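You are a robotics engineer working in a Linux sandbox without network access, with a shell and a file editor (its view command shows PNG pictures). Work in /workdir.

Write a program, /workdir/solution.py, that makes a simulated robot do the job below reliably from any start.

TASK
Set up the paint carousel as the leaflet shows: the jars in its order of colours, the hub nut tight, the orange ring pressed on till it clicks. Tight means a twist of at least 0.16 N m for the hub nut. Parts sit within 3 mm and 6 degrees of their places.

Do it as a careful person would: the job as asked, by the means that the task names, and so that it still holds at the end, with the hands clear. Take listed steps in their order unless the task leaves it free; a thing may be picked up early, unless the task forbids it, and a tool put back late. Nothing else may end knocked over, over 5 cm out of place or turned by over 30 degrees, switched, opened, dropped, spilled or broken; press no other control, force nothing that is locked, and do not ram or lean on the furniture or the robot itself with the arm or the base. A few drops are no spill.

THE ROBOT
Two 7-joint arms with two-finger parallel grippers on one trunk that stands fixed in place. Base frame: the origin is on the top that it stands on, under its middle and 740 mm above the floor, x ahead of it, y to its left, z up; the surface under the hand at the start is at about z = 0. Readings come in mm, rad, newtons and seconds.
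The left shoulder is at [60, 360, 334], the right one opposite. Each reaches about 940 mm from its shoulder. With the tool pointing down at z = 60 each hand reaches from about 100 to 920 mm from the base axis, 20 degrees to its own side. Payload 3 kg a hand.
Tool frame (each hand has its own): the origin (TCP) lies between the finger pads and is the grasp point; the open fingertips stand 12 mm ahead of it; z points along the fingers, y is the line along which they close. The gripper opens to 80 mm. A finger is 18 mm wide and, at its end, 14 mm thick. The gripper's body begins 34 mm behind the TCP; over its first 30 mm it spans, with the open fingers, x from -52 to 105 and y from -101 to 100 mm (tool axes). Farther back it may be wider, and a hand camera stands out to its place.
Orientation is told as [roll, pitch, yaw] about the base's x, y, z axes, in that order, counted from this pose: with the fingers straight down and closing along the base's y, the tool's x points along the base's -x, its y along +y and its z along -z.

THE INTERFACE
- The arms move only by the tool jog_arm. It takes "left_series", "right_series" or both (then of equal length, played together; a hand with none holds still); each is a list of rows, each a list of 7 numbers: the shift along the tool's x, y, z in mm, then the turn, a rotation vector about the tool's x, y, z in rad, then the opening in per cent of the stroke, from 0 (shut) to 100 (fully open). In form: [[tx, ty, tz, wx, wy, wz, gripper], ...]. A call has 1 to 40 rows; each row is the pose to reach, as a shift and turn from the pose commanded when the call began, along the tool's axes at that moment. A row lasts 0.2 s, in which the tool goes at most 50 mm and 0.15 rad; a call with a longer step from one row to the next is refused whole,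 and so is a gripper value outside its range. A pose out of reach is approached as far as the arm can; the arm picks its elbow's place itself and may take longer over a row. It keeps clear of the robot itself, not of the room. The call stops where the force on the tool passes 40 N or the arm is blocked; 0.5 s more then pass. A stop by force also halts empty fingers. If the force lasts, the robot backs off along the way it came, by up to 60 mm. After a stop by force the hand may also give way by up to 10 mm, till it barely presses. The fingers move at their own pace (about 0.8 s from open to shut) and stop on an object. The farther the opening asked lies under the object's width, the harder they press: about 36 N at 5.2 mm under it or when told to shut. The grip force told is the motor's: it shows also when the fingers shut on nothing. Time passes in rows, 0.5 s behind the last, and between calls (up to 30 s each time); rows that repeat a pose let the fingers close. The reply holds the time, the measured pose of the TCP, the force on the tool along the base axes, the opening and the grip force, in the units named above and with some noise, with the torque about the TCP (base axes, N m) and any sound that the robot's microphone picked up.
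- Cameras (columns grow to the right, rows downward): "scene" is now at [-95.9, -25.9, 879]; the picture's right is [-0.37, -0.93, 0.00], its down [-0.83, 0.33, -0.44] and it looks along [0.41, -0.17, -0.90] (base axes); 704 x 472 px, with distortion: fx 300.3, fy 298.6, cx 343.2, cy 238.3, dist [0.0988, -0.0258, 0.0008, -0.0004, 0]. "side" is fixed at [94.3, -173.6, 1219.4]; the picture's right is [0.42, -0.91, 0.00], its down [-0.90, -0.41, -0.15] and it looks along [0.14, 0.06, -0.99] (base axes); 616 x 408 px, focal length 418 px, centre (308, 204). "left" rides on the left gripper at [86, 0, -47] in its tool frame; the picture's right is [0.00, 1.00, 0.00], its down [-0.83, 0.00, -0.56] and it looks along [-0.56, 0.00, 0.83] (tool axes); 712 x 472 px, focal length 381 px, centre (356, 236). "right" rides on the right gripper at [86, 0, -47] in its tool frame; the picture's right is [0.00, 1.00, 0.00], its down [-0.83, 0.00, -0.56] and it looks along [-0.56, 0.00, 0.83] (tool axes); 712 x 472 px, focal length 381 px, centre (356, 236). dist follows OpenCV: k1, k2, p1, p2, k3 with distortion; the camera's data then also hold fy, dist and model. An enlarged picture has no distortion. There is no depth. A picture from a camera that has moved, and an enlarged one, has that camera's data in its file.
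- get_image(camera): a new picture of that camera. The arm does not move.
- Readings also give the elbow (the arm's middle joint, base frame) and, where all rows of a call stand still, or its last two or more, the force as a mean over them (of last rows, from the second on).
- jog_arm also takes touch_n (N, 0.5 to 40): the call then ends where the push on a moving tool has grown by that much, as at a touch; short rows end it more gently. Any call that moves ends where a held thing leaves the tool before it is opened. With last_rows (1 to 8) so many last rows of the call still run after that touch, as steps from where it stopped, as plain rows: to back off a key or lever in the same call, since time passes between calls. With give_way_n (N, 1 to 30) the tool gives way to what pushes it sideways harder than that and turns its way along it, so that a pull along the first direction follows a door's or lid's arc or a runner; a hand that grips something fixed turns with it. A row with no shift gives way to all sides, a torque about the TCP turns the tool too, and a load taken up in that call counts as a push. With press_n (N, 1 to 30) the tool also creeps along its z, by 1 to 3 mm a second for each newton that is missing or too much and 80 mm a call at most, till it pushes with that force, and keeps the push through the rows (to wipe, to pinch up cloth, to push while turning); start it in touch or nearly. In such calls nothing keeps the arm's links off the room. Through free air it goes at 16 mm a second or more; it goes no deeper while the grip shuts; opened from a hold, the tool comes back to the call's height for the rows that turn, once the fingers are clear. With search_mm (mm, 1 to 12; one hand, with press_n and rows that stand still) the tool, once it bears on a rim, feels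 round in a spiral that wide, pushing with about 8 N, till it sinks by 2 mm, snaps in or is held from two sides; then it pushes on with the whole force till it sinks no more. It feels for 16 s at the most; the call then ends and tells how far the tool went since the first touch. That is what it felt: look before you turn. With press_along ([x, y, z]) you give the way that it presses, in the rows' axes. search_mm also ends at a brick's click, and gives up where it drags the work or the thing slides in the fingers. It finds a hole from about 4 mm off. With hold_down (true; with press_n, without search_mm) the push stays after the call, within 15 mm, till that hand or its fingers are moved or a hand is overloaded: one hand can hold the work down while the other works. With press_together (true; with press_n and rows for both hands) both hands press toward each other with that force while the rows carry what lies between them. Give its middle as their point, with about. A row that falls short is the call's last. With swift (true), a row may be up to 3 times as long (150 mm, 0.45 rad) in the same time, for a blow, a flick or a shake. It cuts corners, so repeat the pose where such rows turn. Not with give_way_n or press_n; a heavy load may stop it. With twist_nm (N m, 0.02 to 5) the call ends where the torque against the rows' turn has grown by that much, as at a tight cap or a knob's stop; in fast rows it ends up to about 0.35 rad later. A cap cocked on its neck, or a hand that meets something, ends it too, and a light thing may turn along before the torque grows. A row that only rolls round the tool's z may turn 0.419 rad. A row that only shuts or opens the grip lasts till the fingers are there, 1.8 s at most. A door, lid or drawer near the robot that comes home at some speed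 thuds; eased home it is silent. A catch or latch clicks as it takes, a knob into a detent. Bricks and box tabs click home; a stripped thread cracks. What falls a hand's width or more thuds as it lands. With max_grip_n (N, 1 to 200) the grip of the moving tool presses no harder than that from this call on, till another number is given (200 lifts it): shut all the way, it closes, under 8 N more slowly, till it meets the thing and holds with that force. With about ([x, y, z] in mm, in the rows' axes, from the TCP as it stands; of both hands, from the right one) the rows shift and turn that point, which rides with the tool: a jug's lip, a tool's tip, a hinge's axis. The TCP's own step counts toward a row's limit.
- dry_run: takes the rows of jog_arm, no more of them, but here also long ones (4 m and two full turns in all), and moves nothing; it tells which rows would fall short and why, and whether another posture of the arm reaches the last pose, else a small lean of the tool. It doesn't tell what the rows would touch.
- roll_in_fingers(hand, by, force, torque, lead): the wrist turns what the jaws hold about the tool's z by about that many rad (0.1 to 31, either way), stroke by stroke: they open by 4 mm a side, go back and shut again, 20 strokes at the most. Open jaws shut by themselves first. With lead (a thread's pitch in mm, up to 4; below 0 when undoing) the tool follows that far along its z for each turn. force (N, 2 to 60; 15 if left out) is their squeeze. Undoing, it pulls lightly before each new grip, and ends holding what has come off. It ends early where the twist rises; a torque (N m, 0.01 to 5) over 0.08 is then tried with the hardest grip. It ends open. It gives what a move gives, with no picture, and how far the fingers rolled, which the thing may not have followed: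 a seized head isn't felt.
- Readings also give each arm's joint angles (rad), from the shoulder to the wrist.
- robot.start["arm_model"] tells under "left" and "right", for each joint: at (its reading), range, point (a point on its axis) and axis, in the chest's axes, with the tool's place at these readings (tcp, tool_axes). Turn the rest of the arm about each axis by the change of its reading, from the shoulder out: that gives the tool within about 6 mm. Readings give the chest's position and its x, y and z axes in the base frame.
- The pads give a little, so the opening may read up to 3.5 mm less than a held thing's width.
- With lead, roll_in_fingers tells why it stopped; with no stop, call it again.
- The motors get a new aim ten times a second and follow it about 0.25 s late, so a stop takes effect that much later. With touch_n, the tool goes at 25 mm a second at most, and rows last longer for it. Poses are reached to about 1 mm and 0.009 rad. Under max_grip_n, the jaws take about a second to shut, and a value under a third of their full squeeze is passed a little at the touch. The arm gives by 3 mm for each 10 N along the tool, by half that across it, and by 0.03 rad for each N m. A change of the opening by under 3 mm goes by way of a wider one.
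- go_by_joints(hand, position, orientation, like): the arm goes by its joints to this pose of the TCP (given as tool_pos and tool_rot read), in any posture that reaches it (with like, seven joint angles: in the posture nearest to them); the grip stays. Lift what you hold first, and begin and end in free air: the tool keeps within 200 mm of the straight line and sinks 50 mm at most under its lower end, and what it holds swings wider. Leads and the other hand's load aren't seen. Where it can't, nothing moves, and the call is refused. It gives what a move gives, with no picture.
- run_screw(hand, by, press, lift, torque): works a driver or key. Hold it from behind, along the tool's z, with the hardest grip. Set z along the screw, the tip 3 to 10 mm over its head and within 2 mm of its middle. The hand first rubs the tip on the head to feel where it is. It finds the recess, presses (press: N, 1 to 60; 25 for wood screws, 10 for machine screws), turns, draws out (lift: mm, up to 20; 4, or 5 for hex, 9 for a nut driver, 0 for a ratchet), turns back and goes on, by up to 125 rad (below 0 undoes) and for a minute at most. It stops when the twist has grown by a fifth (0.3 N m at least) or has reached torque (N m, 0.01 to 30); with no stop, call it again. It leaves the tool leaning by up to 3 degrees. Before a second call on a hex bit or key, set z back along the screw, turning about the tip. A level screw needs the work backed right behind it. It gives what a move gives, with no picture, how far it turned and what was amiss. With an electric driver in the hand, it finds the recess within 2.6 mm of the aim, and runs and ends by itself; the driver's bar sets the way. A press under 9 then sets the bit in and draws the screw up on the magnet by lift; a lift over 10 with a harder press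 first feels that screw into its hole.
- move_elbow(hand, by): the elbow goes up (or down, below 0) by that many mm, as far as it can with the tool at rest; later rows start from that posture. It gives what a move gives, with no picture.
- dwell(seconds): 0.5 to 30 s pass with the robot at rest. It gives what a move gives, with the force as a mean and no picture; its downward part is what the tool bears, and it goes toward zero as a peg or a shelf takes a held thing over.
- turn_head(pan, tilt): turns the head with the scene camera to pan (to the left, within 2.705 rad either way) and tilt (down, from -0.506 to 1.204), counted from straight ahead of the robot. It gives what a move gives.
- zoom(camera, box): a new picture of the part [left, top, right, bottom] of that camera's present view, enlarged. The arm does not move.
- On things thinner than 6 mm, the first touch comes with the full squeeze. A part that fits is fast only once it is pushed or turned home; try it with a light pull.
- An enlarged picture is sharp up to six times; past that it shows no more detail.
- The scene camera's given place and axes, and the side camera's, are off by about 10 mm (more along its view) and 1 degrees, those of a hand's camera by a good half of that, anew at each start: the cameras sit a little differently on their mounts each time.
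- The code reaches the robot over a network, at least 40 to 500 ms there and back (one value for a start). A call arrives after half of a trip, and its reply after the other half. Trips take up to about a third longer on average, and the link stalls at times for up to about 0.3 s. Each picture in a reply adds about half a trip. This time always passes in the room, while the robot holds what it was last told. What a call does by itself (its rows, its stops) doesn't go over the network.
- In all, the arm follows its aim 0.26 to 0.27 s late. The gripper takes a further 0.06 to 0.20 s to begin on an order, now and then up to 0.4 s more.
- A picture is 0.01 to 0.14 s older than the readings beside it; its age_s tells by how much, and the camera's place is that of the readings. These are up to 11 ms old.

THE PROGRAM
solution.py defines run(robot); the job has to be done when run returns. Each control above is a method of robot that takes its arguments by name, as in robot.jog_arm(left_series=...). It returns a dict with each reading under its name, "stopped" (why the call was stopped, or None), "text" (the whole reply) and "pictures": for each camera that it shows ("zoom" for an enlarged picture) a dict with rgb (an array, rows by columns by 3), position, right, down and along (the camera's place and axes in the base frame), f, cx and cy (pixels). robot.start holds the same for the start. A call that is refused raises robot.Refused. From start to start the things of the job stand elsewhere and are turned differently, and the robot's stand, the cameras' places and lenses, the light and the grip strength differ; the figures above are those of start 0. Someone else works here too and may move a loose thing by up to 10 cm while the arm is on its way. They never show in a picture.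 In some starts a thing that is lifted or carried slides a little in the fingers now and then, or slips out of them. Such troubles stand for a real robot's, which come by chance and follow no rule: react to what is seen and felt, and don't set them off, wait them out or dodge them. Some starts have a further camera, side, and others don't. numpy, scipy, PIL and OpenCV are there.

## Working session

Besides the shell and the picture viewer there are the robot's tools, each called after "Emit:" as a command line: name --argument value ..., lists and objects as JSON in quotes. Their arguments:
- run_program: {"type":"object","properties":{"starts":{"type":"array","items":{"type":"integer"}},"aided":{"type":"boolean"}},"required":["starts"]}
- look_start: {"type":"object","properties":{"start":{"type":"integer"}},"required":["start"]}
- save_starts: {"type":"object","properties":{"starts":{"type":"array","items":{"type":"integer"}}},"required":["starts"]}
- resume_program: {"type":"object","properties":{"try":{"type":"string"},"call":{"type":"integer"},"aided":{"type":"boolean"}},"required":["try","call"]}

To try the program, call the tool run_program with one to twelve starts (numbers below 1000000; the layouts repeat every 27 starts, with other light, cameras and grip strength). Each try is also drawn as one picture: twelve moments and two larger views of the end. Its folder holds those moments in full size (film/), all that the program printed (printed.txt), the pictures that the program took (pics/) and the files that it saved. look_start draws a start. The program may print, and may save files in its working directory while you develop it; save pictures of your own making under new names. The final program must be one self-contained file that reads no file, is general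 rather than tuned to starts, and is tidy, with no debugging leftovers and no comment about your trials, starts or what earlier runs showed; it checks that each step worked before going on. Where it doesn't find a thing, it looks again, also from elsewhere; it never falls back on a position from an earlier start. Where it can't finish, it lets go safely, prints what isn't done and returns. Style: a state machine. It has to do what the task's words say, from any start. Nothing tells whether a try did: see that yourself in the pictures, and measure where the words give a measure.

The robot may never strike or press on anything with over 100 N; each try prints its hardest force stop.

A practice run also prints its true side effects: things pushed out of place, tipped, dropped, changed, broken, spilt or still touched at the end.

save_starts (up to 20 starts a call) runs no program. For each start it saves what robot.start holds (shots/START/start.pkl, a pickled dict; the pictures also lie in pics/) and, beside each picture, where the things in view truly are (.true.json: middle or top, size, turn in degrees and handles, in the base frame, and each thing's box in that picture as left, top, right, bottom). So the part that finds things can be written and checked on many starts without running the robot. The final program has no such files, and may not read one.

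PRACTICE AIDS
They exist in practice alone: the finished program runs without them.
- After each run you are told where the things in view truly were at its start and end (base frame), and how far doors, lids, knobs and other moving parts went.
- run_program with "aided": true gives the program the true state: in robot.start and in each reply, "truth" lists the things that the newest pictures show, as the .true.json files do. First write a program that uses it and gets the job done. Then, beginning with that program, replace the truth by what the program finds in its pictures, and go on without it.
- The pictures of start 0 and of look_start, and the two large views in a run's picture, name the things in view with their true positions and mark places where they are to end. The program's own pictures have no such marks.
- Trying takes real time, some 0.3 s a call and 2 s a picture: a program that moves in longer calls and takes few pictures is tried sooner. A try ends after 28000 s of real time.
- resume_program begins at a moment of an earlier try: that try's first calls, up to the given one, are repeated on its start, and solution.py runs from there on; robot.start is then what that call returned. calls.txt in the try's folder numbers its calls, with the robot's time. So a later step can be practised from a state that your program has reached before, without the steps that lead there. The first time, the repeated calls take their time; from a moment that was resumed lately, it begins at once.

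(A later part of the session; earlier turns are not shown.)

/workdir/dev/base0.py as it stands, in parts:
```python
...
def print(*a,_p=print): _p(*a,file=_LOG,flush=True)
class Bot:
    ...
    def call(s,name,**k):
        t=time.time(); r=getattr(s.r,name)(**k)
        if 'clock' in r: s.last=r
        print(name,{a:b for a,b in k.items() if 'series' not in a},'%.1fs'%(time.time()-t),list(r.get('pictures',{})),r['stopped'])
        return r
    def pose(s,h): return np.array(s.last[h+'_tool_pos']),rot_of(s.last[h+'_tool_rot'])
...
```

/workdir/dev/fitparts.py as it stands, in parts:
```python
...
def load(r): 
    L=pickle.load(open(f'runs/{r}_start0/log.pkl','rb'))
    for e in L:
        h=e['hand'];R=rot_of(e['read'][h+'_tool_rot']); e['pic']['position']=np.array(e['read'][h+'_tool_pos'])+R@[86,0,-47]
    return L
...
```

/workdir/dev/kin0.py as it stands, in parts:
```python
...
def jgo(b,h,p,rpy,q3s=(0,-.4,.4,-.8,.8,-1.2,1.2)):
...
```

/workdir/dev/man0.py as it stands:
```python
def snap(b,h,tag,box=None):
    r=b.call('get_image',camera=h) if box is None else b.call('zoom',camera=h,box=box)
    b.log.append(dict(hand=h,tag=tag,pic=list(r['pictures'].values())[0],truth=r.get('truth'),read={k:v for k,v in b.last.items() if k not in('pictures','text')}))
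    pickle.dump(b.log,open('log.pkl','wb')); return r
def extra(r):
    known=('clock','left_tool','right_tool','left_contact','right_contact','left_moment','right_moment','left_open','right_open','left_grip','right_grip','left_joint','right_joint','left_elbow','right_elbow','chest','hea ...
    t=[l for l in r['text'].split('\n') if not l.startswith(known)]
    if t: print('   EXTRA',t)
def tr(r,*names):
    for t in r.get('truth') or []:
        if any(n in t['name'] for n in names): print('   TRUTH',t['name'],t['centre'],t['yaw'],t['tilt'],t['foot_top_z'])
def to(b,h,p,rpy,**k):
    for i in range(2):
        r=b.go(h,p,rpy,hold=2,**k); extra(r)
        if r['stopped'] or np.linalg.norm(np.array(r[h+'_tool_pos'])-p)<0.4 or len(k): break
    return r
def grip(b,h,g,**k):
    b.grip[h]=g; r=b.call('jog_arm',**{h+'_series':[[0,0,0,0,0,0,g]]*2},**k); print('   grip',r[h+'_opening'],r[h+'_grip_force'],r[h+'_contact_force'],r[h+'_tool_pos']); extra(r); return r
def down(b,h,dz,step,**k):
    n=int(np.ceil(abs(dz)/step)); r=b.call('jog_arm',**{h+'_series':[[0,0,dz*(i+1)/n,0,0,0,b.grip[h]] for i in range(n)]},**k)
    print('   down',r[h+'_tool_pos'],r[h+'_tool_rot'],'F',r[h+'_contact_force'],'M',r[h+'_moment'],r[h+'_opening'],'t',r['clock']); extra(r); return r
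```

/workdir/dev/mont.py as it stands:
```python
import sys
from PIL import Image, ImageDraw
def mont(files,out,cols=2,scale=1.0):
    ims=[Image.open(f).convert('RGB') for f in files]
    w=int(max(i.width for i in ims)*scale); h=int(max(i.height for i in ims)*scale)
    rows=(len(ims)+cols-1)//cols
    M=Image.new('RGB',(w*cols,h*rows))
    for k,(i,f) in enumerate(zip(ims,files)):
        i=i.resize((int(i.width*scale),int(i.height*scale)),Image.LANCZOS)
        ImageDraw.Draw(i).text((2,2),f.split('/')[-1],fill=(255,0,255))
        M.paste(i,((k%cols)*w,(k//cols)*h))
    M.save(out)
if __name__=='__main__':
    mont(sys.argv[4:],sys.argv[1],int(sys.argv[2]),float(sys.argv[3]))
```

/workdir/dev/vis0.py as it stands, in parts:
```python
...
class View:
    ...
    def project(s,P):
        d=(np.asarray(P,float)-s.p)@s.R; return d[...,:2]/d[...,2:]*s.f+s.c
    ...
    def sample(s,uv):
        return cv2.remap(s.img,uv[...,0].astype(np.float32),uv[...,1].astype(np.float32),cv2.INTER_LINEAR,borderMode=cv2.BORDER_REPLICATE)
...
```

Emit:
resume_program --try "008_start0" --call 27 --aided true

```text
start 0: the program ran to its end; ended at 64 s after 11 calls; force stops 0; side effects: carousel table is still touched; picture: runs/011_start0/film.png
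truly, at the start (base frame, mm): thrust bearing middle [94.0, -160.0, 6.0], turned 36.0 degrees; turntable middle [321.0, -549.0, 16.0], turned 112.0 degrees; red paint jar middle [86.0, 46.0, 21.0], turned 6.0 degrees; orange paint jar middle [241.0, 78.0, 21.0], turned -119.0 degrees; yellow paint jar middle [392.0, 331.0, 21.0], turned 142.0 degrees; green paint jar middle [301.0, 149.0, 21.0], turned 138.0 degrees; teal paint jar middle [438.0, 85.0, 21.0], turned 11.0 degrees; blue paint jar middle [361.0, 38.0, 21.0], turned -153.0 degrees; purple paint jar middle [325.0, -32.0, 21.0], turned -44.0 degrees; pink paint jar middle [482.0, -85.0, 21.0], turned -102.0 degrees; brown paint jar middle [170.0, 20.0, 21.0], turned 125.0 degrees; black paint jar middle [202.0, 152.0, 21.0], turned 160.0 degrees; grey paint jar middle [387.0, 245.0, 21.0], turned 169.0 degrees; white paint jar middle [216.0, -163.0, 21.0], turned 16.0 degrees; rinse cup middle [512.0, 5.0, 28.0], turned -110.0 degrees; brush scrubber middle [419.0, -37.0, 24.0], turned 84.0 degrees
truly, at the end (base frame, mm): thrust bearing middle [320.0, -160.0, 51.0], turned 99.0 degrees; turntable middle [320.0, -160.0, 97.0], turned -90.0 degrees; red paint jar middle [86.0, 46.0, 21.0], turned 6.0 degrees; orange paint jar middle [241.0, 78.0, 21.0], turned -119.0 degrees; yellow paint jar middle [392.0, 331.0, 21.0], turned 142.0 degrees; green paint jar middle [301.0, 149.0, 21.0], turned 138.0 degrees; teal paint jar middle [438.0, 85.0, 21.0], turned 11.0 degrees; blue paint jar middle [361.0, 38.0, 21.0], turned -153.0 degrees; purple paint jar middle [325.0, -32.0, 21.0], turned -44.0 degrees; pink paint jar middle [482.0, -85.0, 21.0], turned -102.0 degrees; brown paint jar middle [170.0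, 20.0, 21.0], turned 125.0 degrees; black paint jar middle [202.0, 152.0, 21.0], turned 160.0 degrees; grey paint jar middle [387.0, 245.0, 21.0], turned 169.0 degrees; white paint jar middle [216.0, -163.0, 21.0], turned 16.0 degrees; rinse cup middle [512.0, 5.0, 28.0], turned -110.0 degrees; brush scrubber middle [419.0, -37.0, 24.0], turned 84.0 degrees
```

```bash
cd /workdir; cat runs/011_start0/log.txt; tail -12 runs/011_start0/calls.txt; ls runs/011_start0/pics
```

```text
jog_arm {} 1.3s [] None
   -> [420.1, -469.6, 149.3] [0.003, 0.007, -0.497] F [-0.5, 0.2, -2.9] M [0.03, -0.02, 0.02] open 39.8 36.3 t 48.9
jog_arm {} 1.4s [] None
   -> [429.9, -330.1, 149.5] [-0.002, -0.005, 0.332] F [0.1, -0.5, -3.7] M [0.02, -0.02, 0.01] open 39.8 35.8 t 51.0
jog_arm {} 1.4s [] None
   -> [380.0, -209.8, 150.3] [-0.005, 0.007, 1.154] F [0.5, -0.2, -3.4] M [0.0, -0.01, -0.04] open 39.8 35.5 t 53.2
jog_arm {} 1.4s [] None
   -> [320.1, -160.4, 150.6] [0.001, -0.005, 1.567] F [-0.6, -0.5, -3.3] M [-0.05, 0.0, 0.01] open 39.8 36.0 t 55.1
   EXTRA ['left_mean force: [0.0, -0.27, -0.16]', 'right_mean force: [-0.33, 0.25, -2.67]']
jog_arm {} 0.8s [] None
   -> [320.1, -160.1, 149.8] [0.005, 0.004, 1.576] F [0.1, -1.2, -2.8] M [0.0, 0.02, -0.01] open 39.8 36.4 t 56.4
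   EXTRA ['left_mean force: [-0.08, -0.23, -0.09]', 'right_mean force: [-0.05, 0.04, -3.13]']
jog_arm {} 0.9s [] None
   -> [320.1, -160.0, 130.2] [0.0, -0.005, 1.567] F [-0.4, -0.3, -3.0] M [-0.01, 0.02, 0.0] open 39.8 35.9 t 57.8
   EXTRA ['left_mean force: [-0.1, -0.12, 0.11]', 'right_mean force: [0.14, 0.17, -3.26]']
get_image {'camera': 'right'} 1.1s ['right'] None
   TRUTH turntable [320.0, -160.0, 124.0] -90.0 0 [107.0, 141.0]
jog_arm {'touch_n': 4} 2.3s [] stopped in row 15 (right hand): the force on the tool changed by as much as was asked; the commanded pose now lies on the row's line, as far along as the tool got
   down [320.0, -159.8, 103.2] [0.0, -0.005, 1.567] F [-0.7, 0.1, -4.1] M [0.01, -0.02, 0.0] 39.8 t 61.9
   EXTRA ["stopped in row 15 (right hand): the force on the tool changed by as much as was asked; the commanded pose now lies on the row's line, as far along as the tool got"]
get_image {'camera': 'right'} 1.2s ['right'] None
   TRUTH turntable [320.0, -160.0, 97.0] -90.0 0 [80.0, 114.0]
jog_arm {'touch_n': 4} 0.9s [] stopped in row 2 (right hand): the force on the tool changed by as much as was asked; the commanded pose now lies on the row's line, as far along as the tool got
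   down [320.1, -159.8, 103.1] [0.0, -0.005, 1.567] F [0.2, -0.6, -2.8] M [-0.01, 0.0, -0.02] 39.8 t 63.4
   EXTRA ["stopped in row 2 (right hand): the force on the tool changed by as much as was asked; the commanded pose now lies on the row's line, as far along as the tool got"]
get_image {'camera': 'right'} 1.0s ['right'] None
   TRUTH turntable [320.0, -160.0, 97.0] -90.0 0 [80.0, 114.0]
27 47.0 s dwell
28 48.9 s jog_arm
29 51.0 s jog_arm
30 53.2 s jog_arm
31 55.1 s jog_arm
32 56.4 s jog_arm
33 57.8 s jog_arm
34 58.0 s get_image
35 61.9 s jog_arm
36 62.1 s get_image
37 63.4 s jog_arm
38 63.6 s get_image
043_right.json
043_right.png
046_right.json
046_right.png
048_right.json
048_right.png
```

View /workdir/runs/011_start0/film.png

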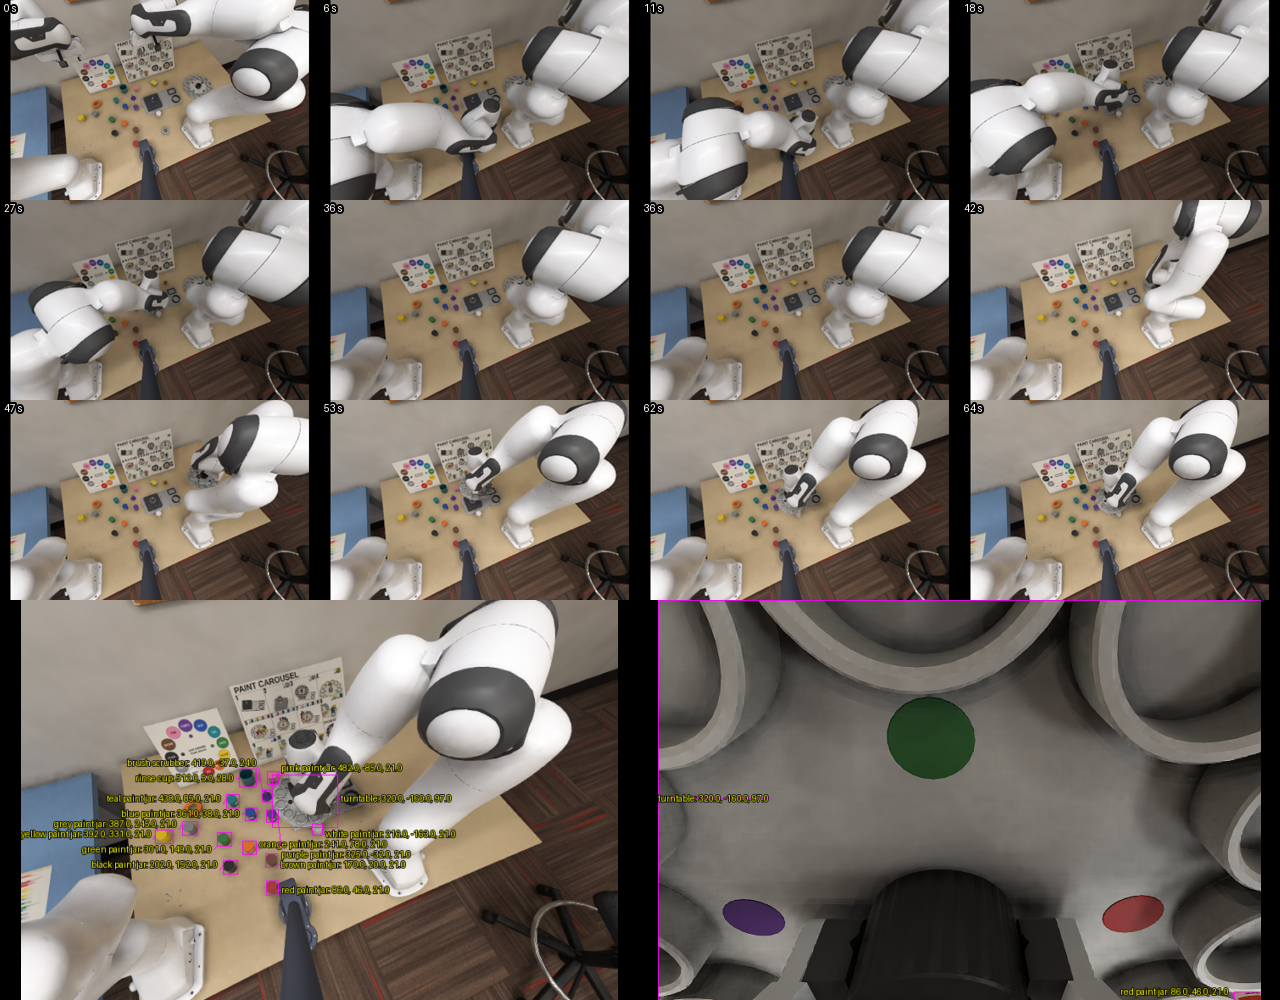

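```bash
cd /workdir; python3 - <<'E'
import pickle
from PIL import Image
for r in ('003','004','005','006','007'):
    try: L=pickle.load(open(f'runs/{r}_start0/log.pkl','rb'))
    except Exception as e: print(r,e); continue
    print(r,[(i,e['tag'],int(e['pic']['f'])) for i,e in enumerate(L)])
    for i,e in enumerate(L):
        if e['tag'] in('shaft','hub'): Image.fromarray(e['pic']['rgb']).save(f'v/s_{r}_{i:02d}.png')
E
ls v/s_*; python3 dev/mont.py v/a.png 3 0.75 v/s_*.png
```

```text
003 [Errno 2] No such file or directory: 'runs/003_start0/log.pkl'
004 [(0, 'base', 1045), (1, 'base', 1052), (2, 'base', 1050), (3, 'base', 1048), (4, 'base', 1049), (5, 'base', 1049), (6, 'base', 1190), (7, 'base', 1051), (8, 'base', 1050), (9, 'base', 1045), (10, 'table', 940), (11, 'table', 1024), (12, 'table', 1103), (13, 'table', 1025), (14, 'base', 1052), (15, 'base', 1045), (16, 'base', 1049)]
005 [(0, 'base', 615), (1, 'base', 657), (2, 'base', 656), (3, 'base', 656), (4, 'base', 657), (5, 'base', 655), (6, 'base', 656), (7, 'shaft', 1115), (8, 'shaft', 1116), (9, 'table', 566), (10, 'table', 565), (11, 'base', 615), (12, 'base', 615), (13, 'base', 615), (14, 'base', 615), (15, 'room', 381), (16, 'room', 381), (17, 'room', 381), (18, 'room', 381)]
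006 [(0, 'nutsponge', 1022), (1, 'hub nut', 1259), (2, 'hub nut', 1382), (3, 'blotting block', 1383), (4, 'blotting block', 1446), (5, 'bearing', 1448), (6, 'table', 381), (7, 'table', 381), (8, 'table', 381), (9, 'table', 381), (10, 'ringfind', 1023)]
007 [(0, 'ring', 1153), (1, 'ring', 1257), (2, 'ring', 1047), (3, 'cup', 1206), (4, 'cup', 1259), (5, 'cup', 1152), (6, 'scrub', 1203), (7, 'scrub', 1256), (8, 'jar', 1049), (9, 'jar', 1049), (10, 'base', 381), (11, 'base', 381), (12, 'base', 381), (13, 'base', 381)]
v/s_005_07.png
v/s_005_08.png
```

View /workdir/v/a.png

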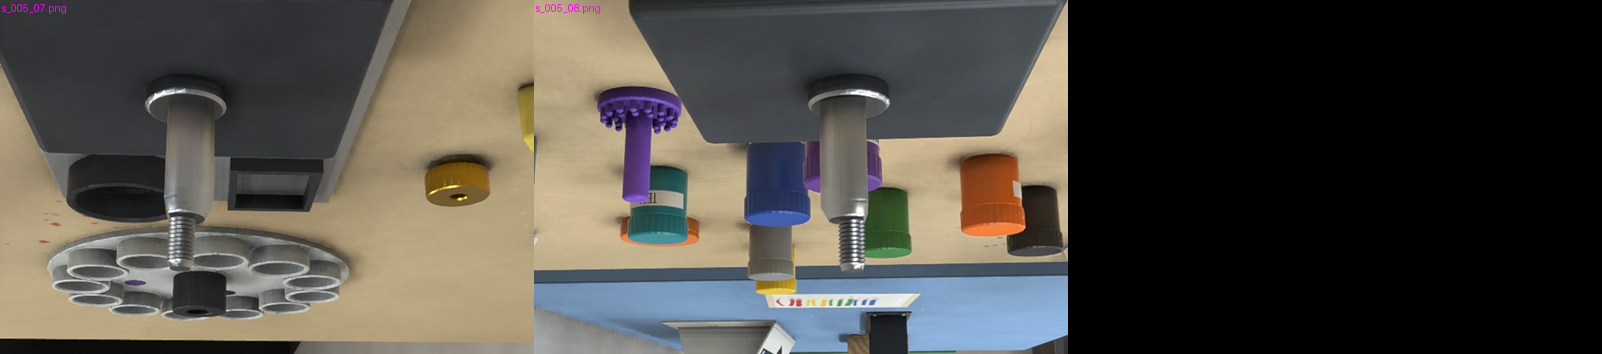

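```bash
cd /workdir; python3 - <<'E'
import pickle,numpy as np,cv2
from PIL import Image
L=pickle.load(open('runs/005_start0/log.pkl','rb'))
ims=[]
for i in (7,8):
    im=L[i]['pic']['rgb']; print(np.round(L[i]['pic']['position']),np.round(L[i]['pic']['right'],2))
    x=245 if i==7 else 420
    ims.append(cv2.resize(im[80:380,x-80:x+80][::-1,::-1],None,fx=2.5,fy=2.5,interpolation=cv2.INTER_CUBIC))
exec(open('dev/vis0.py').read())
D,m=pickle.load(open('dev/base_fit2.pkl','rb'))
exec(open('dev/base0.py').read())
H=[]
for r,ids in (('005',(9,10)),('004',(10,11,12,13))):
    L=pickle.load(open(f'runs/{r}_start0/log.pkl','rb'))
    for i in ids:
        v=View(L[i]['pic'],m[L[i]['hand']]); g=np.arange(-25,25,0.2); X,Y=np.meshgrid(g,g)
        P=np.stack([320.9-Y,-549.2-X,32+0*X],-1); H.append((255*(v.sample(v.project(P))/255)**0.5).astype(np.uint8)); print(r,i,v.p)
H=np.vstack([np.hstack(H[2*i:2*i+2]) for i in range(3)])
Image.fromarray(np.hstack(ims+[H])).save('v/a.png')
E
```

```text
[323.  81. 165.] [ 1.    0.07 -0.  ]
[ 322. -410.  140.] [-1.    0.07  0.  ]
005 9 [ 193.89 -738.12  197.41]
005 10 [ 308.39 -544.51  305.98]
004 10 [ 219.44 -697.92  160.02]
004 11 [ 179.82 -543.91  223.89]
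004 12 [ 295.28 -543.96  285.72]
004 13 [ 248.6  -428.5   224.47]
```

View /workdir/v/a.png

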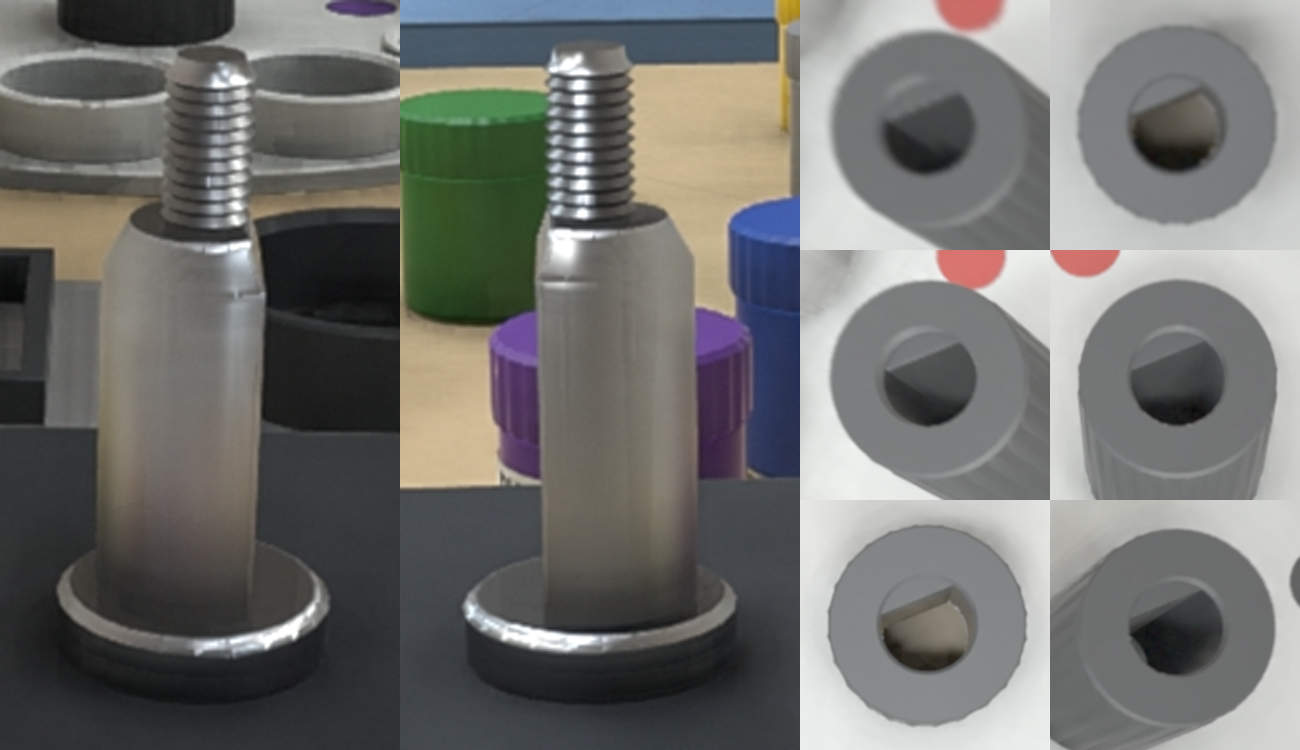

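```bash
cd /workdir; cat >> dev/man0.py <<'E'
def jog(b,h,rows,**k):
    r=b.call('jog_arm',**{h+'_series':[[float(x) for x in row]+[b.grip[h]] for row in rows]},**k)
    print('   jog',r[h+'_tool_pos'],r[h+'_tool_rot'],'F',r[h+'_contact_force'],'M',r[h+'_moment'],r[h+'_opening'],'t',r['clock']); extra(r); return r
E
cat > dev/e9.py <<'E'
def run(robot):
    b=Bot(robot); h='right'; b.grip[h]=0
    jog(b,h,[[0]*6]*5,press_n=6)
    if b.last[h+'_tool_pos'][2]>100:
        jog(b,h,[[0]*6]*5,press_n=8,search_mm=3)
    tr(snap(b,h,'table mid'),'turn')
    for a in (0.03,0.03,-0.09,-0.03,-0.03):
        if b.last[h+'_tool_pos'][2]<100: break
        jog(b,h,[[0,0,0,0,0,a*i/4] for i in range(1,5)],press_n=6)
    tr(snap(b,h,'table low'),'turn')
E
cat dev/base0.py dev/kin0.py dev/man0.py dev/e9.py > solution.py
```

```text
(no output)
```

Emit:
resume_program --try "011_start0" --call 35 --aided true

```text
start 0: the program ran to its end; ended at 64 s after 3 calls; force stops 0; side effects: carousel table is still touched; picture: runs/012_start0/film.png
truly, at the start (base frame, mm): thrust bearing middle [94.0, -160.0, 6.0], turned 36.0 degrees; turntable middle [321.0, -549.0, 16.0], turned 112.0 degrees; red paint jar middle [86.0, 46.0, 21.0], turned 6.0 degrees; orange paint jar middle [241.0, 78.0, 21.0], turned -119.0 degrees; yellow paint jar middle [392.0, 331.0, 21.0], turned 142.0 degrees; green paint jar middle [301.0, 149.0, 21.0], turned 138.0 degrees; teal paint jar middle [438.0, 85.0, 21.0], turned 11.0 degrees; blue paint jar middle [361.0, 38.0, 21.0], turned -153.0 degrees; purple paint jar middle [325.0, -32.0, 21.0], turned -44.0 degrees; pink paint jar middle [482.0, -85.0, 21.0], turned -102.0 degrees; brown paint jar middle [170.0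, 20.0, 21.0], turned 125.0 degrees; black paint jar middle [202.0, 152.0, 21.0], turned 160.0 degrees; grey paint jar middle [387.0, 245.0, 21.0], turned 169.0 degrees; white paint jar middle [216.0, -163.0, 21.0], turned 16.0 degrees; rinse cup middle [512.0, 5.0, 28.0], turned -110.0 degrees; brush scrubber middle [419.0, -37.0, 24.0], turned 84.0 degrees
truly, at the end (base frame, mm): thrust bearing middle [320.0, -160.0, 51.0], turned 99.0 degrees; turntable middle [320.0, -160.0, 89.0], turned -89.0 degrees; red paint jar middle [86.0, 46.0, 21.0], turned 6.0 degrees; orange paint jar middle [241.0, 78.0, 21.0], turned -119.0 degrees; yellow paint jar middle [392.0, 331.0, 21.0], turned 142.0 degrees; green paint jar middle [301.0, 149.0, 21.0], turned 138.0 degrees; teal paint jar middle [438.0, 85.0, 21.0], turned 11.0 degrees; blue paint jar middle [361.0, 38.0, 21.0], turned -153.0 degrees; purple paint jar middle [325.0, -32.0, 21.0], turned -44.0 degrees; pink paint jar middle [482.0, -85.0, 21.0], turned -102.0 degrees; brown paint jar middle [170.0, 20.0, 21.0], turned 125.0 degrees; black paint jar middle [202.0, 152.0, 21.0], turned 160.0 degrees; grey paint jar middle [387.0, 245.0, 21.0], turned 169.0 degrees; white paint jar middle [216.0, -163.0, 21.0], turned 16.0 degrees; rinse cup middle [512.0, 5.0, 28.0], turned -110.0 degrees; brush scrubber middle [419.0, -37.0, 24.0], turned 84.0 degrees
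```

```bash
cd /workdir; cat runs/012_start0/log.txt
```

```text
jog_arm {'press_n': 6} 1.2s [] None
   jog [320.3, -160.0, 95.0] [0.002, -0.002, 1.571] F [0.9, -1.2, -2.3] M [-0.03, 0.01, 0.0] 40.1 t 63.6
   EXTRA ['left_mean force: [-0.03, -0.27, -0.28]', 'right_mean force: [-0.38, -1.01, -2.66]']
get_image {'camera': 'right'} 1.1s ['right'] None
   TRUTH turntable [320.0, -160.0, 89.0] -89.0 0 [73.0, 105.0]
get_image {'camera': 'right'} 0.9s ['right'] None
   TRUTH turntable [320.0, -160.0, 89.0] -89.0 0 [73.0, 105.0]
```

```bash
cd /workdir; cat > dev/e9.py <<'E'
def run(robot):
    b=Bot(robot); h='right'; b.grip[h]=0
    jog(b,h,[[0]*6]*15,press_n=8)
    tr(snap(b,h,'table low'),'turn')
    jog(b,h,[[0,0,0,0,0,0.01*i] for i in range(1,11)],twist_nm=0.3); tr(snap(b,h,'table low'),'turn')
    jog(b,h,[[0,0,0,0,0,-0.01*i] for i in range(1,21)],twist_nm=0.4); tr(snap(b,h,'table low'),'turn')
    to(b,h,b.pose(h)[0],[0,0,np.pi/2],give_way_n=3)
    grip(b,h,75)
    down(b,h,-100,30); tr(snap(b,h,'table done'),'turn','bear')
    jgo(b,h,[455,-323.9,150],[0,0,0])
    to(b,h,[455,-323.9,40],[0,0,0],grip=65); to(b,h,[455,-323.9,14],[0,0,0])
    grip(b,h,0,max_grip_n=20)
    down(b,h,-125,30); snap(b,h,'nut held')
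    to(b,h,[320,-160,140],[0,0,0]);to(b,h,[320,-160,125],[0,0,0]); snap(b,h,'nut over')
    down(b,h,20,1,touch_n=3); snap(b,h,'nut touch')
    jog(b,h,[[0]*6]*5,press_n=4)
E
cat dev/base0.py dev/kin0.py dev/man0.py dev/e9.py > solution.py
```

```text
(no output)
```

Emit:
resume_program --try "012_start0" --call 36 --aided true

```text
start 0: the program ran to its end; ended at 104 s after 25 calls; force stops 0; side effects: carousel nut is still touched; picture: runs/013_start0/film.png
truly, at the start (base frame, mm): thrust bearing middle [94.0, -160.0, 6.0], turned 36.0 degrees; turntable middle [321.0, -549.0, 16.0], turned 112.0 degrees; red paint jar middle [86.0, 46.0, 21.0], turned 6.0 degrees; orange paint jar middle [241.0, 78.0, 21.0], turned -119.0 degrees; yellow paint jar middle [392.0, 331.0, 21.0], turned 142.0 degrees; green paint jar middle [301.0, 149.0, 21.0], turned 138.0 degrees; teal paint jar middle [438.0, 85.0, 21.0], turned 11.0 degrees; blue paint jar middle [361.0, 38.0, 21.0], turned -153.0 degrees; purple paint jar middle [325.0, -32.0, 21.0], turned -44.0 degrees; pink paint jar middle [482.0, -85.0, 21.0], turned -102.0 degrees; brown paint jar middle [170.0, 20.0, 21.0], turned 125.0 degrees; black paint jar middle [202.0, 152.0, 21.0], turned 160.0 degrees; grey paint jar middle [387.0, 245.0, 21.0], turned 169.0 degrees; white paint jar middle [216.0, -163.0, 21.0], turned 16.0 degrees; rinse cup middle [512.0, 5.0, 28.0], turned -110.0 degrees; brush scrubber middle [419.0, -37.0, 24.0], turned 84.0 degrees
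truly, at the end (base frame, mm): turntable middle [320.0, -160.0, 73.0], turned -89.0 degrees; red paint jar middle [86.0, 46.0, 21.0], turned 6.0 degrees; orange paint jar middle [241.0, 78.0, 21.0], turned -119.0 degrees; yellow paint jar middle [392.0, 331.0, 21.0], turned 142.0 degrees; green paint jar middle [301.0, 149.0, 21.0], turned 138.0 degrees; teal paint jar middle [438.0, 85.0, 21.0], turned 11.0 degrees; blue paint jar middle [361.0, 38.0, 21.0], turned -153.0 degrees; purple paint jar middle [325.0, -32.0, 21.0], turned -44.0 degrees; pink paint jar middle [482.0, -85.0, 21.0], turned -102.0 degrees; brown paint jar middle [170.0, 20.0, 21.0], turned 125.0 degrees; black paint jar middle [202.0, 152.0, 21.0], turned 160.0 degrees; grey paint jar middle [387.0, 245.0, 21.0], turned 169.0 degrees; white paint jar middle [216.0, -163.0, 21.0], turned 16.0 degrees; rinse cup middle [512.0, 5.0, 28.0], turned -110.0 degrees; brush scrubber middle [419.0, -37.0, 24.0], turned 84.0 degrees; blotting block middle [486.0, -235.0, 13.0], turned 34.0 degrees
```

```bash
cd /workdir; grep -v "^jog_arm\|^get_im" runs/013_start0/log.txt; tail -3 runs/013_start0/calls.txt
```

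```text
   jog [320.1, -159.9, 79.0] [0.0, 0.0, 1.571] F [-3.7, -5.4, 4.3] M [-0.01, -0.02, -0.05] 39.8 t 67.1
   EXTRA ['left_mean force: [-0.07, -0.1, -0.14]', 'right_mean force: [-1.58, -4.56, 0.83]']
   TRUTH turntable [320.0, -160.0, 73.0] -90.0 0 [57.0, 89.0]
   jog [319.8, -159.8, 79.0] [0.0, 0.0, 1.477] F [-4.9, -6.8, 8.8] M [-0.01, 0.08, 0.15] 39.8 t 70.2
   TRUTH turntable [320.0, -159.0, 73.0] -95.0 0 [57.0, 89.0]
   jog [319.6, -160.0, 79.0] [0.0, -0.002, 1.665] F [-3.1, -7.0, 4.5] M [0.01, 0.03, 0.0] 39.8 t 75.2
   TRUTH turntable [320.0, -160.0, 73.0] -84.0 0 [57.0, 89.0]
   -> [320.1, -159.9, 79.0] [0.0, 0.0, 1.578] F [-4.1, -6.4, 4.5] M [-0.01, -0.01, 0.03] open 39.8 36.0 t 76.9
   EXTRA ['left_mean force: [-0.15, -0.3, 0.26]', 'right_mean force: [-2.39, -6.2, 4.26]']
   grip 59.9 0.1 [0.4, 0.2, -0.1] [320.1, -159.9, 79.2]
   EXTRA ['left_mean force: [0.09, 0.03, 0.01]', 'right_mean force: [-0.03, -0.56, -0.68]']
   down [319.2, -159.0, 177.2] [-0.002, -0.002, 1.578] F [0.3, 0.4, -0.4] M [-0.01, -0.03, 0.03] 59.9 t 80.2
   TRUTH turntable [320.0, -160.0, 73.0] -89.0 0 [57.0, 89.0]
go_by_joints {'hand': 'right', 'position': [455.0, -323.9, 150.0], 'orientation': [0.0, 0.0, 0.0], 'like': [0.09087692688326182, -0.08886555299248808, 0.0, 2.7367344080966656, -4.2063934130575945e-05, 0.49366040346546447, 0.09094615947469137]} 0.9s [] None
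  like [ 0.09 -0.09  0.    2.74 -0.    0.49  0.09] got [0.047, -0.091, 0.045, 2.74, 0.012, 0.489, 0.08] err [-0.1 -0.1  0. ] dt 2.7
   -> [454.8, -324.0, 40.1] [-0.004, 0.005, 0.004] F [-0.2, -0.2, -0.1] M [-0.03, 0.0, 0.0] open 51.8 0.0 t 84.7
   EXTRA ['left_mean force: [-0.43, 0.04, -0.14]', 'right_mean force: [0.44, -0.11, -0.42]']
   -> [455.1, -324.0, 13.5] [0.005, 0.002, -0.006] F [0.3, 1.0, -1.2] M [0.0, 0.0, 0.02] open 51.8 0.1 t 86.0
   EXTRA ['left_mean force: [0.05, 0.33, -0.05]', 'right_mean force: [0.28, 0.11, -0.3]']
   -> [454.8, -323.8, 14.6] [-0.007, -0.004, 0.004] F [-0.8, 0.5, -0.6] M [0.04, -0.01, -0.01] open 51.8 0.0 t 87.3
   EXTRA ['left_mean force: [0.3, -0.23, -0.37]', 'right_mean force: [0.31, -0.12, 0.03]']
   grip 31.1 17.4 [0.1, 0.6, 0.5] [454.8, -323.8, 14.6]
   EXTRA ['left_mean force: [0.05, -0.11, 0.03]', 'right_mean force: [0.02, 0.0, -0.06]']
   down [453.5, -323.6, 139.9] [-0.007, -0.002, 0.004] F [-0.1, 0.8, -1.2] M [-0.03, 0.0, 0.02] 31.1 t 91.2
   -> [320.7, -160.3, 140.7] [0.003, -0.002, -0.002] F [0.3, -0.5, -1.3] M [-0.03, 0.02, -0.02] open 31.1 17.8 t 93.9
   EXTRA ['left_mean force: [-0.08, -0.19, -0.06]', 'right_mean force: [-0.31, 0.82, -0.96]']
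   -> [320.8, -159.9, 139.7] [0.003, -0.002, -0.002] F [0.4, 0.0, -1.4] M [0.0, -0.01, -0.01] open 31.1 17.9 t 95.2
   EXTRA ['left_mean force: [-0.14, -0.4, -0.04]', 'right_mean force: [0.1, 0.08, -1.13]']
   -> [319.5, -159.3, 124.3] [-0.005, 0.002, -0.002] F [0.5, 0.5, -1.4] M [0.01, -0.03, 0.01] open 31.1 17.5 t 96.5
   EXTRA ['left_mean force: [0.16, 0.19, 0.32]', 'right_mean force: [0.18, 0.42, -1.21]']
   -> [320.6, -159.6, 125.1] [0.004, -0.002, 0.007] F [-0.4, 0.4, -1.7] M [0.01, 0.01, -0.04] open 31.1 18.2 t 97.9
   EXTRA ['left_mean force: [-0.21, -0.02, 0.01]', 'right_mean force: [-0.02, -0.23, -0.92]']
   down [320.2, -160.0, 111.7] [0.004, -0.002, 0.007] F [-0.6, -0.1, 1.0] M [-0.01, 0.01, -0.03] 30.9 t 102.0
   EXTRA ["stopped in row 15 (right hand): the force on the tool changed by as much as was asked; the commanded pose now lies on the row's line, as far along as the tool got"]
   jog [320.2, -160.0, 111.6] [0.004, -0.002, 0.007] F [-0.8, -0.6, 3.5] M [-0.02, 0.0, -0.05] 30.9 t 104.0
   EXTRA ['left_mean force: [-0.03, 0.16, 0.16]', 'right_mean force: [-0.85, -0.4, 2.57]']
59 102.0 s jog_arm
60 102.2 s get_image
61 104.0 s jog_arm
```

```bash
cd /workdir; cat >> dev/man0.py <<'E'
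def roll(b,h,**k):
    r=b.call('roll_in_fingers',hand=h,**k)
    print('   roll',r[h+'_tool_pos'],r[h+'_tool_rot'],'F',r[h+'_contact_force'],'M',r[h+'_moment'],r[h+'_opening'],'t',r['clock']); extra(r); return r
E
cat > dev/e9.py <<'E'
def run(robot):
    b=Bot(robot); h='right'; b.grip[h]=0
    for i in range(3):
        roll(b,h,by=6.28,force=15,lead=1.5); tr(snap(b,h,'nut'),'turn')
    for i in range(2):
        roll(b,h,by=25,force=15,lead=1.5,torque=0.25); tr(snap(b,h,'nut'),'turn')
E
cat dev/base0.py dev/kin0.py dev/man0.py dev/e9.py > solution.py
```

```text
(no output)
```

Emit:
resume_program --try "013_start0" --call 61 --aided true

```text
start 0: the program ran to its end; ended at 285 s after 10 calls; force stops 1, the hardest at 40 N; side effects: carousel nut is still touched; picture: runs/014_start0/film.png
truly, at the start (base frame, mm): thrust bearing middle [94.0, -160.0, 6.0], turned 36.0 degrees; turntable middle [321.0, -549.0, 16.0], turned 112.0 degrees; red paint jar middle [86.0, 46.0, 21.0], turned 6.0 degrees; orange paint jar middle [241.0, 78.0, 21.0], turned -119.0 degrees; yellow paint jar middle [392.0, 331.0, 21.0], turned 142.0 degrees; green paint jar middle [301.0, 149.0, 21.0], turned 138.0 degrees; teal paint jar middle [438.0, 85.0, 21.0], turned 11.0 degrees; blue paint jar middle [361.0, 38.0, 21.0], turned -153.0 degrees; purple paint jar middle [325.0, -32.0, 21.0], turned -44.0 degrees; pink paint jar middle [482.0, -85.0, 21.0], turned -102.0 degrees; brown paint jar middle [170.0, 20.0, 21.0], turned 125.0 degrees; black paint jar middle [202.0, 152.0, 21.0], turned 160.0 degrees; grey paint jar middle [387.0, 245.0, 21.0], turned 169.0 degrees; white paint jar middle [216.0, -163.0, 21.0], turned 16.0 degrees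; rinse cup middle [512.0, 5.0, 28.0], turned -110.0 degrees; brush scrubber middle [419.0, -37.0, 24.0], turned 84.0 degrees
truly, at the end (base frame, mm): turntable middle [319.0, -160.0, 73.0], turned -94.0 degrees; red paint jar middle [86.0, 46.0, 21.0], turned 6.0 degrees; orange paint jar middle [241.0, 78.0, 21.0], turned -119.0 degrees; yellow paint jar middle [392.0, 331.0, 21.0], turned 142.0 degrees; green paint jar middle [301.0, 149.0, 21.0], turned 138.0 degrees; teal paint jar middle [438.0, 85.0, 21.0], turned 11.0 degrees; blue paint jar middle [361.0, 38.0, 21.0], turned -153.0 degrees; purple paint jar middle [325.0, -32.0, 21.0], turned -44.0 degrees; pink paint jar middle [482.0, -85.0, 21.0], turned -102.0 degrees; brown paint jar middle [170.0, 20.0, 21.0], turned 125.0 degrees; black paint jar middle [202.0, 152.0, 21.0], turned 160.0 degrees; grey paint jar middle [387.0, 245.0, 21.0], turned 169.0 degrees; white paint jar middle [216.0, -163.0, 21.0], turned 16.0 degrees; rinse cup middle [512.0, 5.0, 28.0], turned -110.0 degrees; brush scrubber middle [419.0, -37.0, 24.0], turned 84.0 degrees; blotting block middle [486.0, -235.0, 13.0], turned 34.0 degrees
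```

```bash
cd /workdir; grep -v "^jog_arm\|^get_im" runs/014_start0/log.txt; tail -10 runs/014_start0/calls.txt;  python3 dev/mont.py v/a.png 3 0.7 runs/014_start0/pics/*.png
```

```text
roll_in_fingers {'hand': 'right', 'by': 6.28, 'force': 15, 'lead': 1.5} 16.4s [] None
   roll [320.0, -160.2, 109.7] [0.0, -0.002, 0.007] F [0.6, -0.1, 0.6] M [-0.02, 0.02, 0.01] 47.6 t 133.0
   EXTRA ['left_mean force: [-0.13, -0.14, -0.23]', 'right_mean force: [0.11, 0.05, -0.25]', 'fingers rolled: 6.283', 'strokes: 3']
   TRUTH turntable [320.0, -160.0, 73.0] -89.0 0 [57.0, 89.0]
roll_in_fingers {'hand': 'right', 'by': 6.28, 'force': 15, 'lead': 1.5} 19.1s [] None
   roll [319.9, -160.0, 107.6] [0.002, -0.002, 0.012] F [-0.6, -0.5, 0.0] M [-0.02, 0.03, 0.0] 47.6 t 164.8
   EXTRA ['left_mean force: [0.05, -0.19, 0.05]', 'right_mean force: [-0.03, -0.06, -0.15]', 'fingers rolled: 6.283', 'strokes: 4']
   TRUTH turntable [320.0, -160.0, 73.0] -89.0 0 [57.0, 89.0]
roll_in_fingers {'hand': 'right', 'by': 6.28, 'force': 15, 'lead': 1.5} 20.6s [] None
   roll [320.5, -160.2, 105.6] [0.003, 0.002, 0.012] F [-0.4, 0.1, -0.1] M [0.01, 0.0, 0.0] 48.0 t 196.2
   EXTRA ['left_mean force: [-0.1, -0.02, -0.12]', 'right_mean force: [0.21, -0.41, 0.0]', 'fingers rolled: 6.283', 'strokes: 4']
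   TRUTH turntable [320.0, -160.0, 73.0] -89.0 0 [57.0, 89.0]
roll_in_fingers {'hand': 'right', 'by': 25, 'force': 15, 'lead': 1.5, 'torque': 0.25} 71.1s [] None
   roll [320.0, -160.2, 102.2] [-0.002, 0.004, -1.916] F [0.7, 0.7, 0.6] M [-0.01, -0.01, -0.01] 47.9 t 267.4
   EXTRA ['left_mean force: [0.07, 0.09, 0.06]', 'right_mean force: [0.1, 0.2, -0.17]', 'fingers rolled: 17.628', 'strokes: 7']
   TRUTH turntable [319.0, -160.0, 73.0] -94.0 0 [57.0, 89.0]
roll_in_fingers {'hand': 'right', 'by': 25, 'force': 15, 'lead': 1.5, 'torque': 0.25} 16.3s [] the force on the tool passed its limit at 40 N (the readings are from after the stop); the commanded pose is now the measured one
   roll [320.0, -158.6, 105.1] [0.0, 0.005, -1.484] F [-0.2, -0.2, -0.6] M [-0.03, 0.01, 0.01] 31.4 t 284.9
   EXTRA ['stops so far: 1, the hardest at 40 N', 'stopped: the force on the tool passed its limit at 40 N (the readings are from after the stop); the commanded pose is now the measured one', 'fingers rolled: 2.339', 'strokes: 2']
   TRUTH turntable [319.0, -160.0, 73.0] -94.0 0 [57.0, 89.0]
62 133.0 s roll_in_fingers
63 133.2 s get_image
64 164.8 s roll_in_fingers
65 165.0 s get_image
66 196.2 s roll_in_fingers
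67 196.4 s get_image
68 267.4 s roll_in_fingers
69 267.7 s get_image
70 284.9 s roll_in_fingers
71 285.1 s get_image
```

View /workdir/v/a.png

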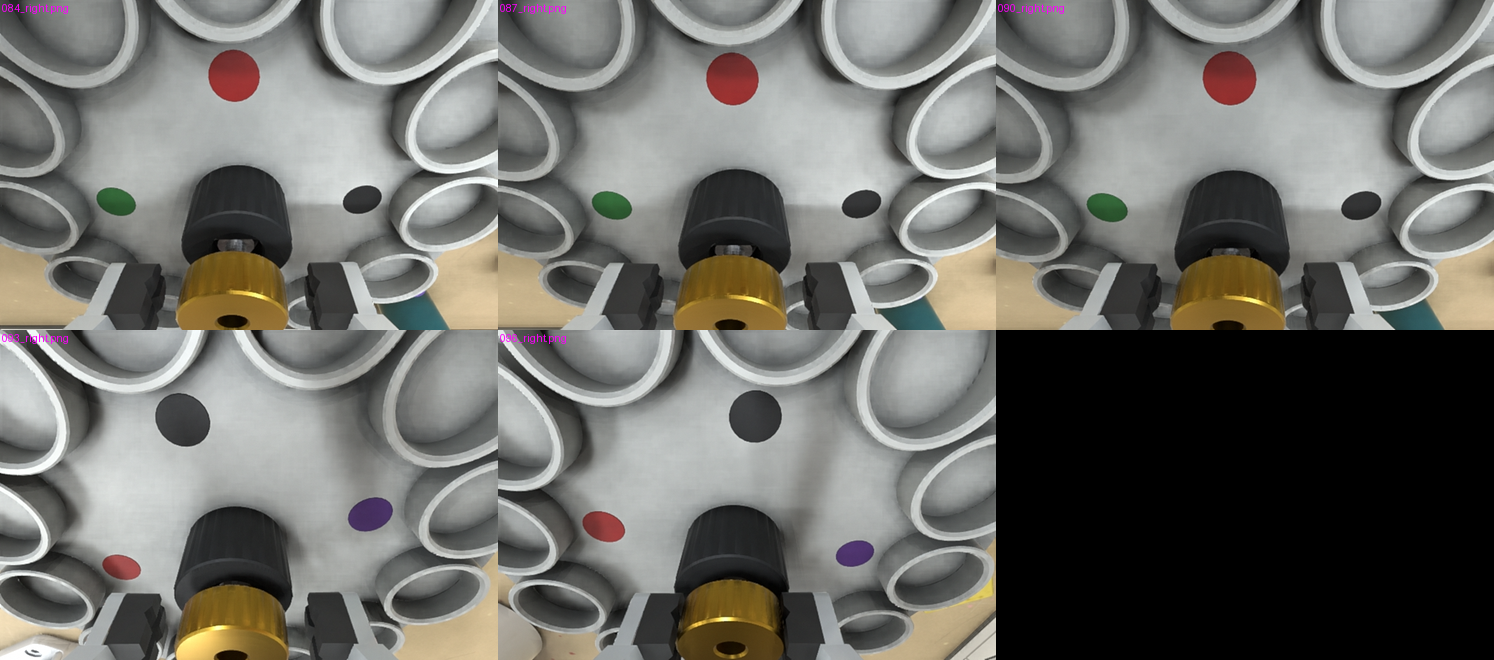

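```bash
cd /workdir; cat > dev/e9.py <<'E'
def run(robot):
    b=Bot(robot); h='right'; b.grip[h]=0
    def turn(a,step=0.4,**k):
        n=int(np.ceil(abs(a)/step)); return jog(b,h,[[0,0,0,0,0,a*(i+1)/n] for i in range(n)],**k)
    total=0
    q7=lambda:b.last[h+'_joint angles'][6]
    q0=q7(); turn(1.5,0.2,press_n=3,twist_nm=0.12); total+=abs(q7()-q0); print('q7',q0,q7())
    for i in range(10):
        z=b.pose(h)[0][2]
        grip(b,h,55)
        if i==0: down(b,h,-3,3)
        turn(-4.6)
        grip(b,h,0,max_grip_n=30)
        q0=q7(); r=turn(4.6,0.25,press_n=3,twist_nm=0.12); total+=abs(q7()-q0); print('q7',q0,q7(),'total',total)
        if r['stopped']: break
    tr(snap(b,h,'nut'),'turn')
    for i in range(3):
        q0=q7(); r=turn(0.3,0.015,twist_nm=0.06);  print('q7',q0,q7()); r=b.call('dwell',seconds=0.5); print(r[h+'_moment']); tr(snap(b,h,'nut'),'turn')
E
cat dev/base0.py dev/kin0.py dev/man0.py dev/e9.py > solution.py
```

```text
(no output)
```

Emit:
resume_program --try "013_start0" --call 61 --aided true

```text
start 0: the program ran to its end; ended at 191 s after 40 calls; force stops 0; side effects: carousel table is still touched; carousel nut is still touched; picture: runs/015_start0/film.png
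truly, at the start (base frame, mm): thrust bearing middle [94.0, -160.0, 6.0], turned 36.0 degrees; turntable middle [321.0, -549.0, 16.0], turned 112.0 degrees; red paint jar middle [86.0, 46.0, 21.0], turned 6.0 degrees; orange paint jar middle [241.0, 78.0, 21.0], turned -119.0 degrees; yellow paint jar middle [392.0, 331.0, 21.0], turned 142.0 degrees; green paint jar middle [301.0, 149.0, 21.0], turned 138.0 degrees; teal paint jar middle [438.0, 85.0, 21.0], turned 11.0 degrees; blue paint jar middle [361.0, 38.0, 21.0], turned -153.0 degrees; purple paint jar middle [325.0, -32.0, 21.0], turned -44.0 degrees; pink paint jar middle [482.0, -85.0, 21.0], turned -102.0 degrees; brown paint jar middle [170.0, 20.0, 21.0], turned 125.0 degrees; black paint jar middle [202.0, 152.0, 21.0], turned 160.0 degrees; grey paint jar middle [387.0, 245.0, 21.0], turned 169.0 degrees; white paint jar middle [216.0, -163.0, 21.0], turned 16.0 degrees; rinse cup middle [512.0, 5.0, 28.0], turned -110.0 degrees; brush scrubber middle [419.0, -37.0, 24.0], turned 84.0 degrees
truly, at the end (base frame, mm): turntable middle [320.0, -160.0, 73.0], turned -91.0 degrees; red paint jar middle [86.0, 46.0, 21.0], turned 6.0 degrees; orange paint jar middle [241.0, 78.0, 21.0], turned -119.0 degrees; yellow paint jar middle [392.0, 331.0, 21.0], turned 142.0 degrees; green paint jar middle [301.0, 149.0, 21.0], turned 138.0 degrees; teal paint jar middle [438.0, 85.0, 21.0], turned 11.0 degrees; blue paint jar middle [361.0, 38.0, 21.0], turned -153.0 degrees; purple paint jar middle [325.0, -32.0, 21.0], turned -44.0 degrees; pink paint jar middle [482.0, -85.0, 21.0], turned -102.0 degrees; brown paint jar middle [170.0, 20.0, 21.0], turned 125.0 degrees; black paint jar middle [202.0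, 152.0, 21.0], turned 160.0 degrees; grey paint jar middle [387.0, 245.0, 21.0], turned 169.0 degrees; white paint jar middle [216.0, -163.0, 21.0], turned 16.0 degrees; rinse cup middle [512.0, 5.0, 28.0], turned -110.0 degrees; brush scrubber middle [419.0, -37.0, 24.0], turned 84.0 degrees; blotting block middle [486.0, -235.0, 13.0], turned 34.0 degrees
```

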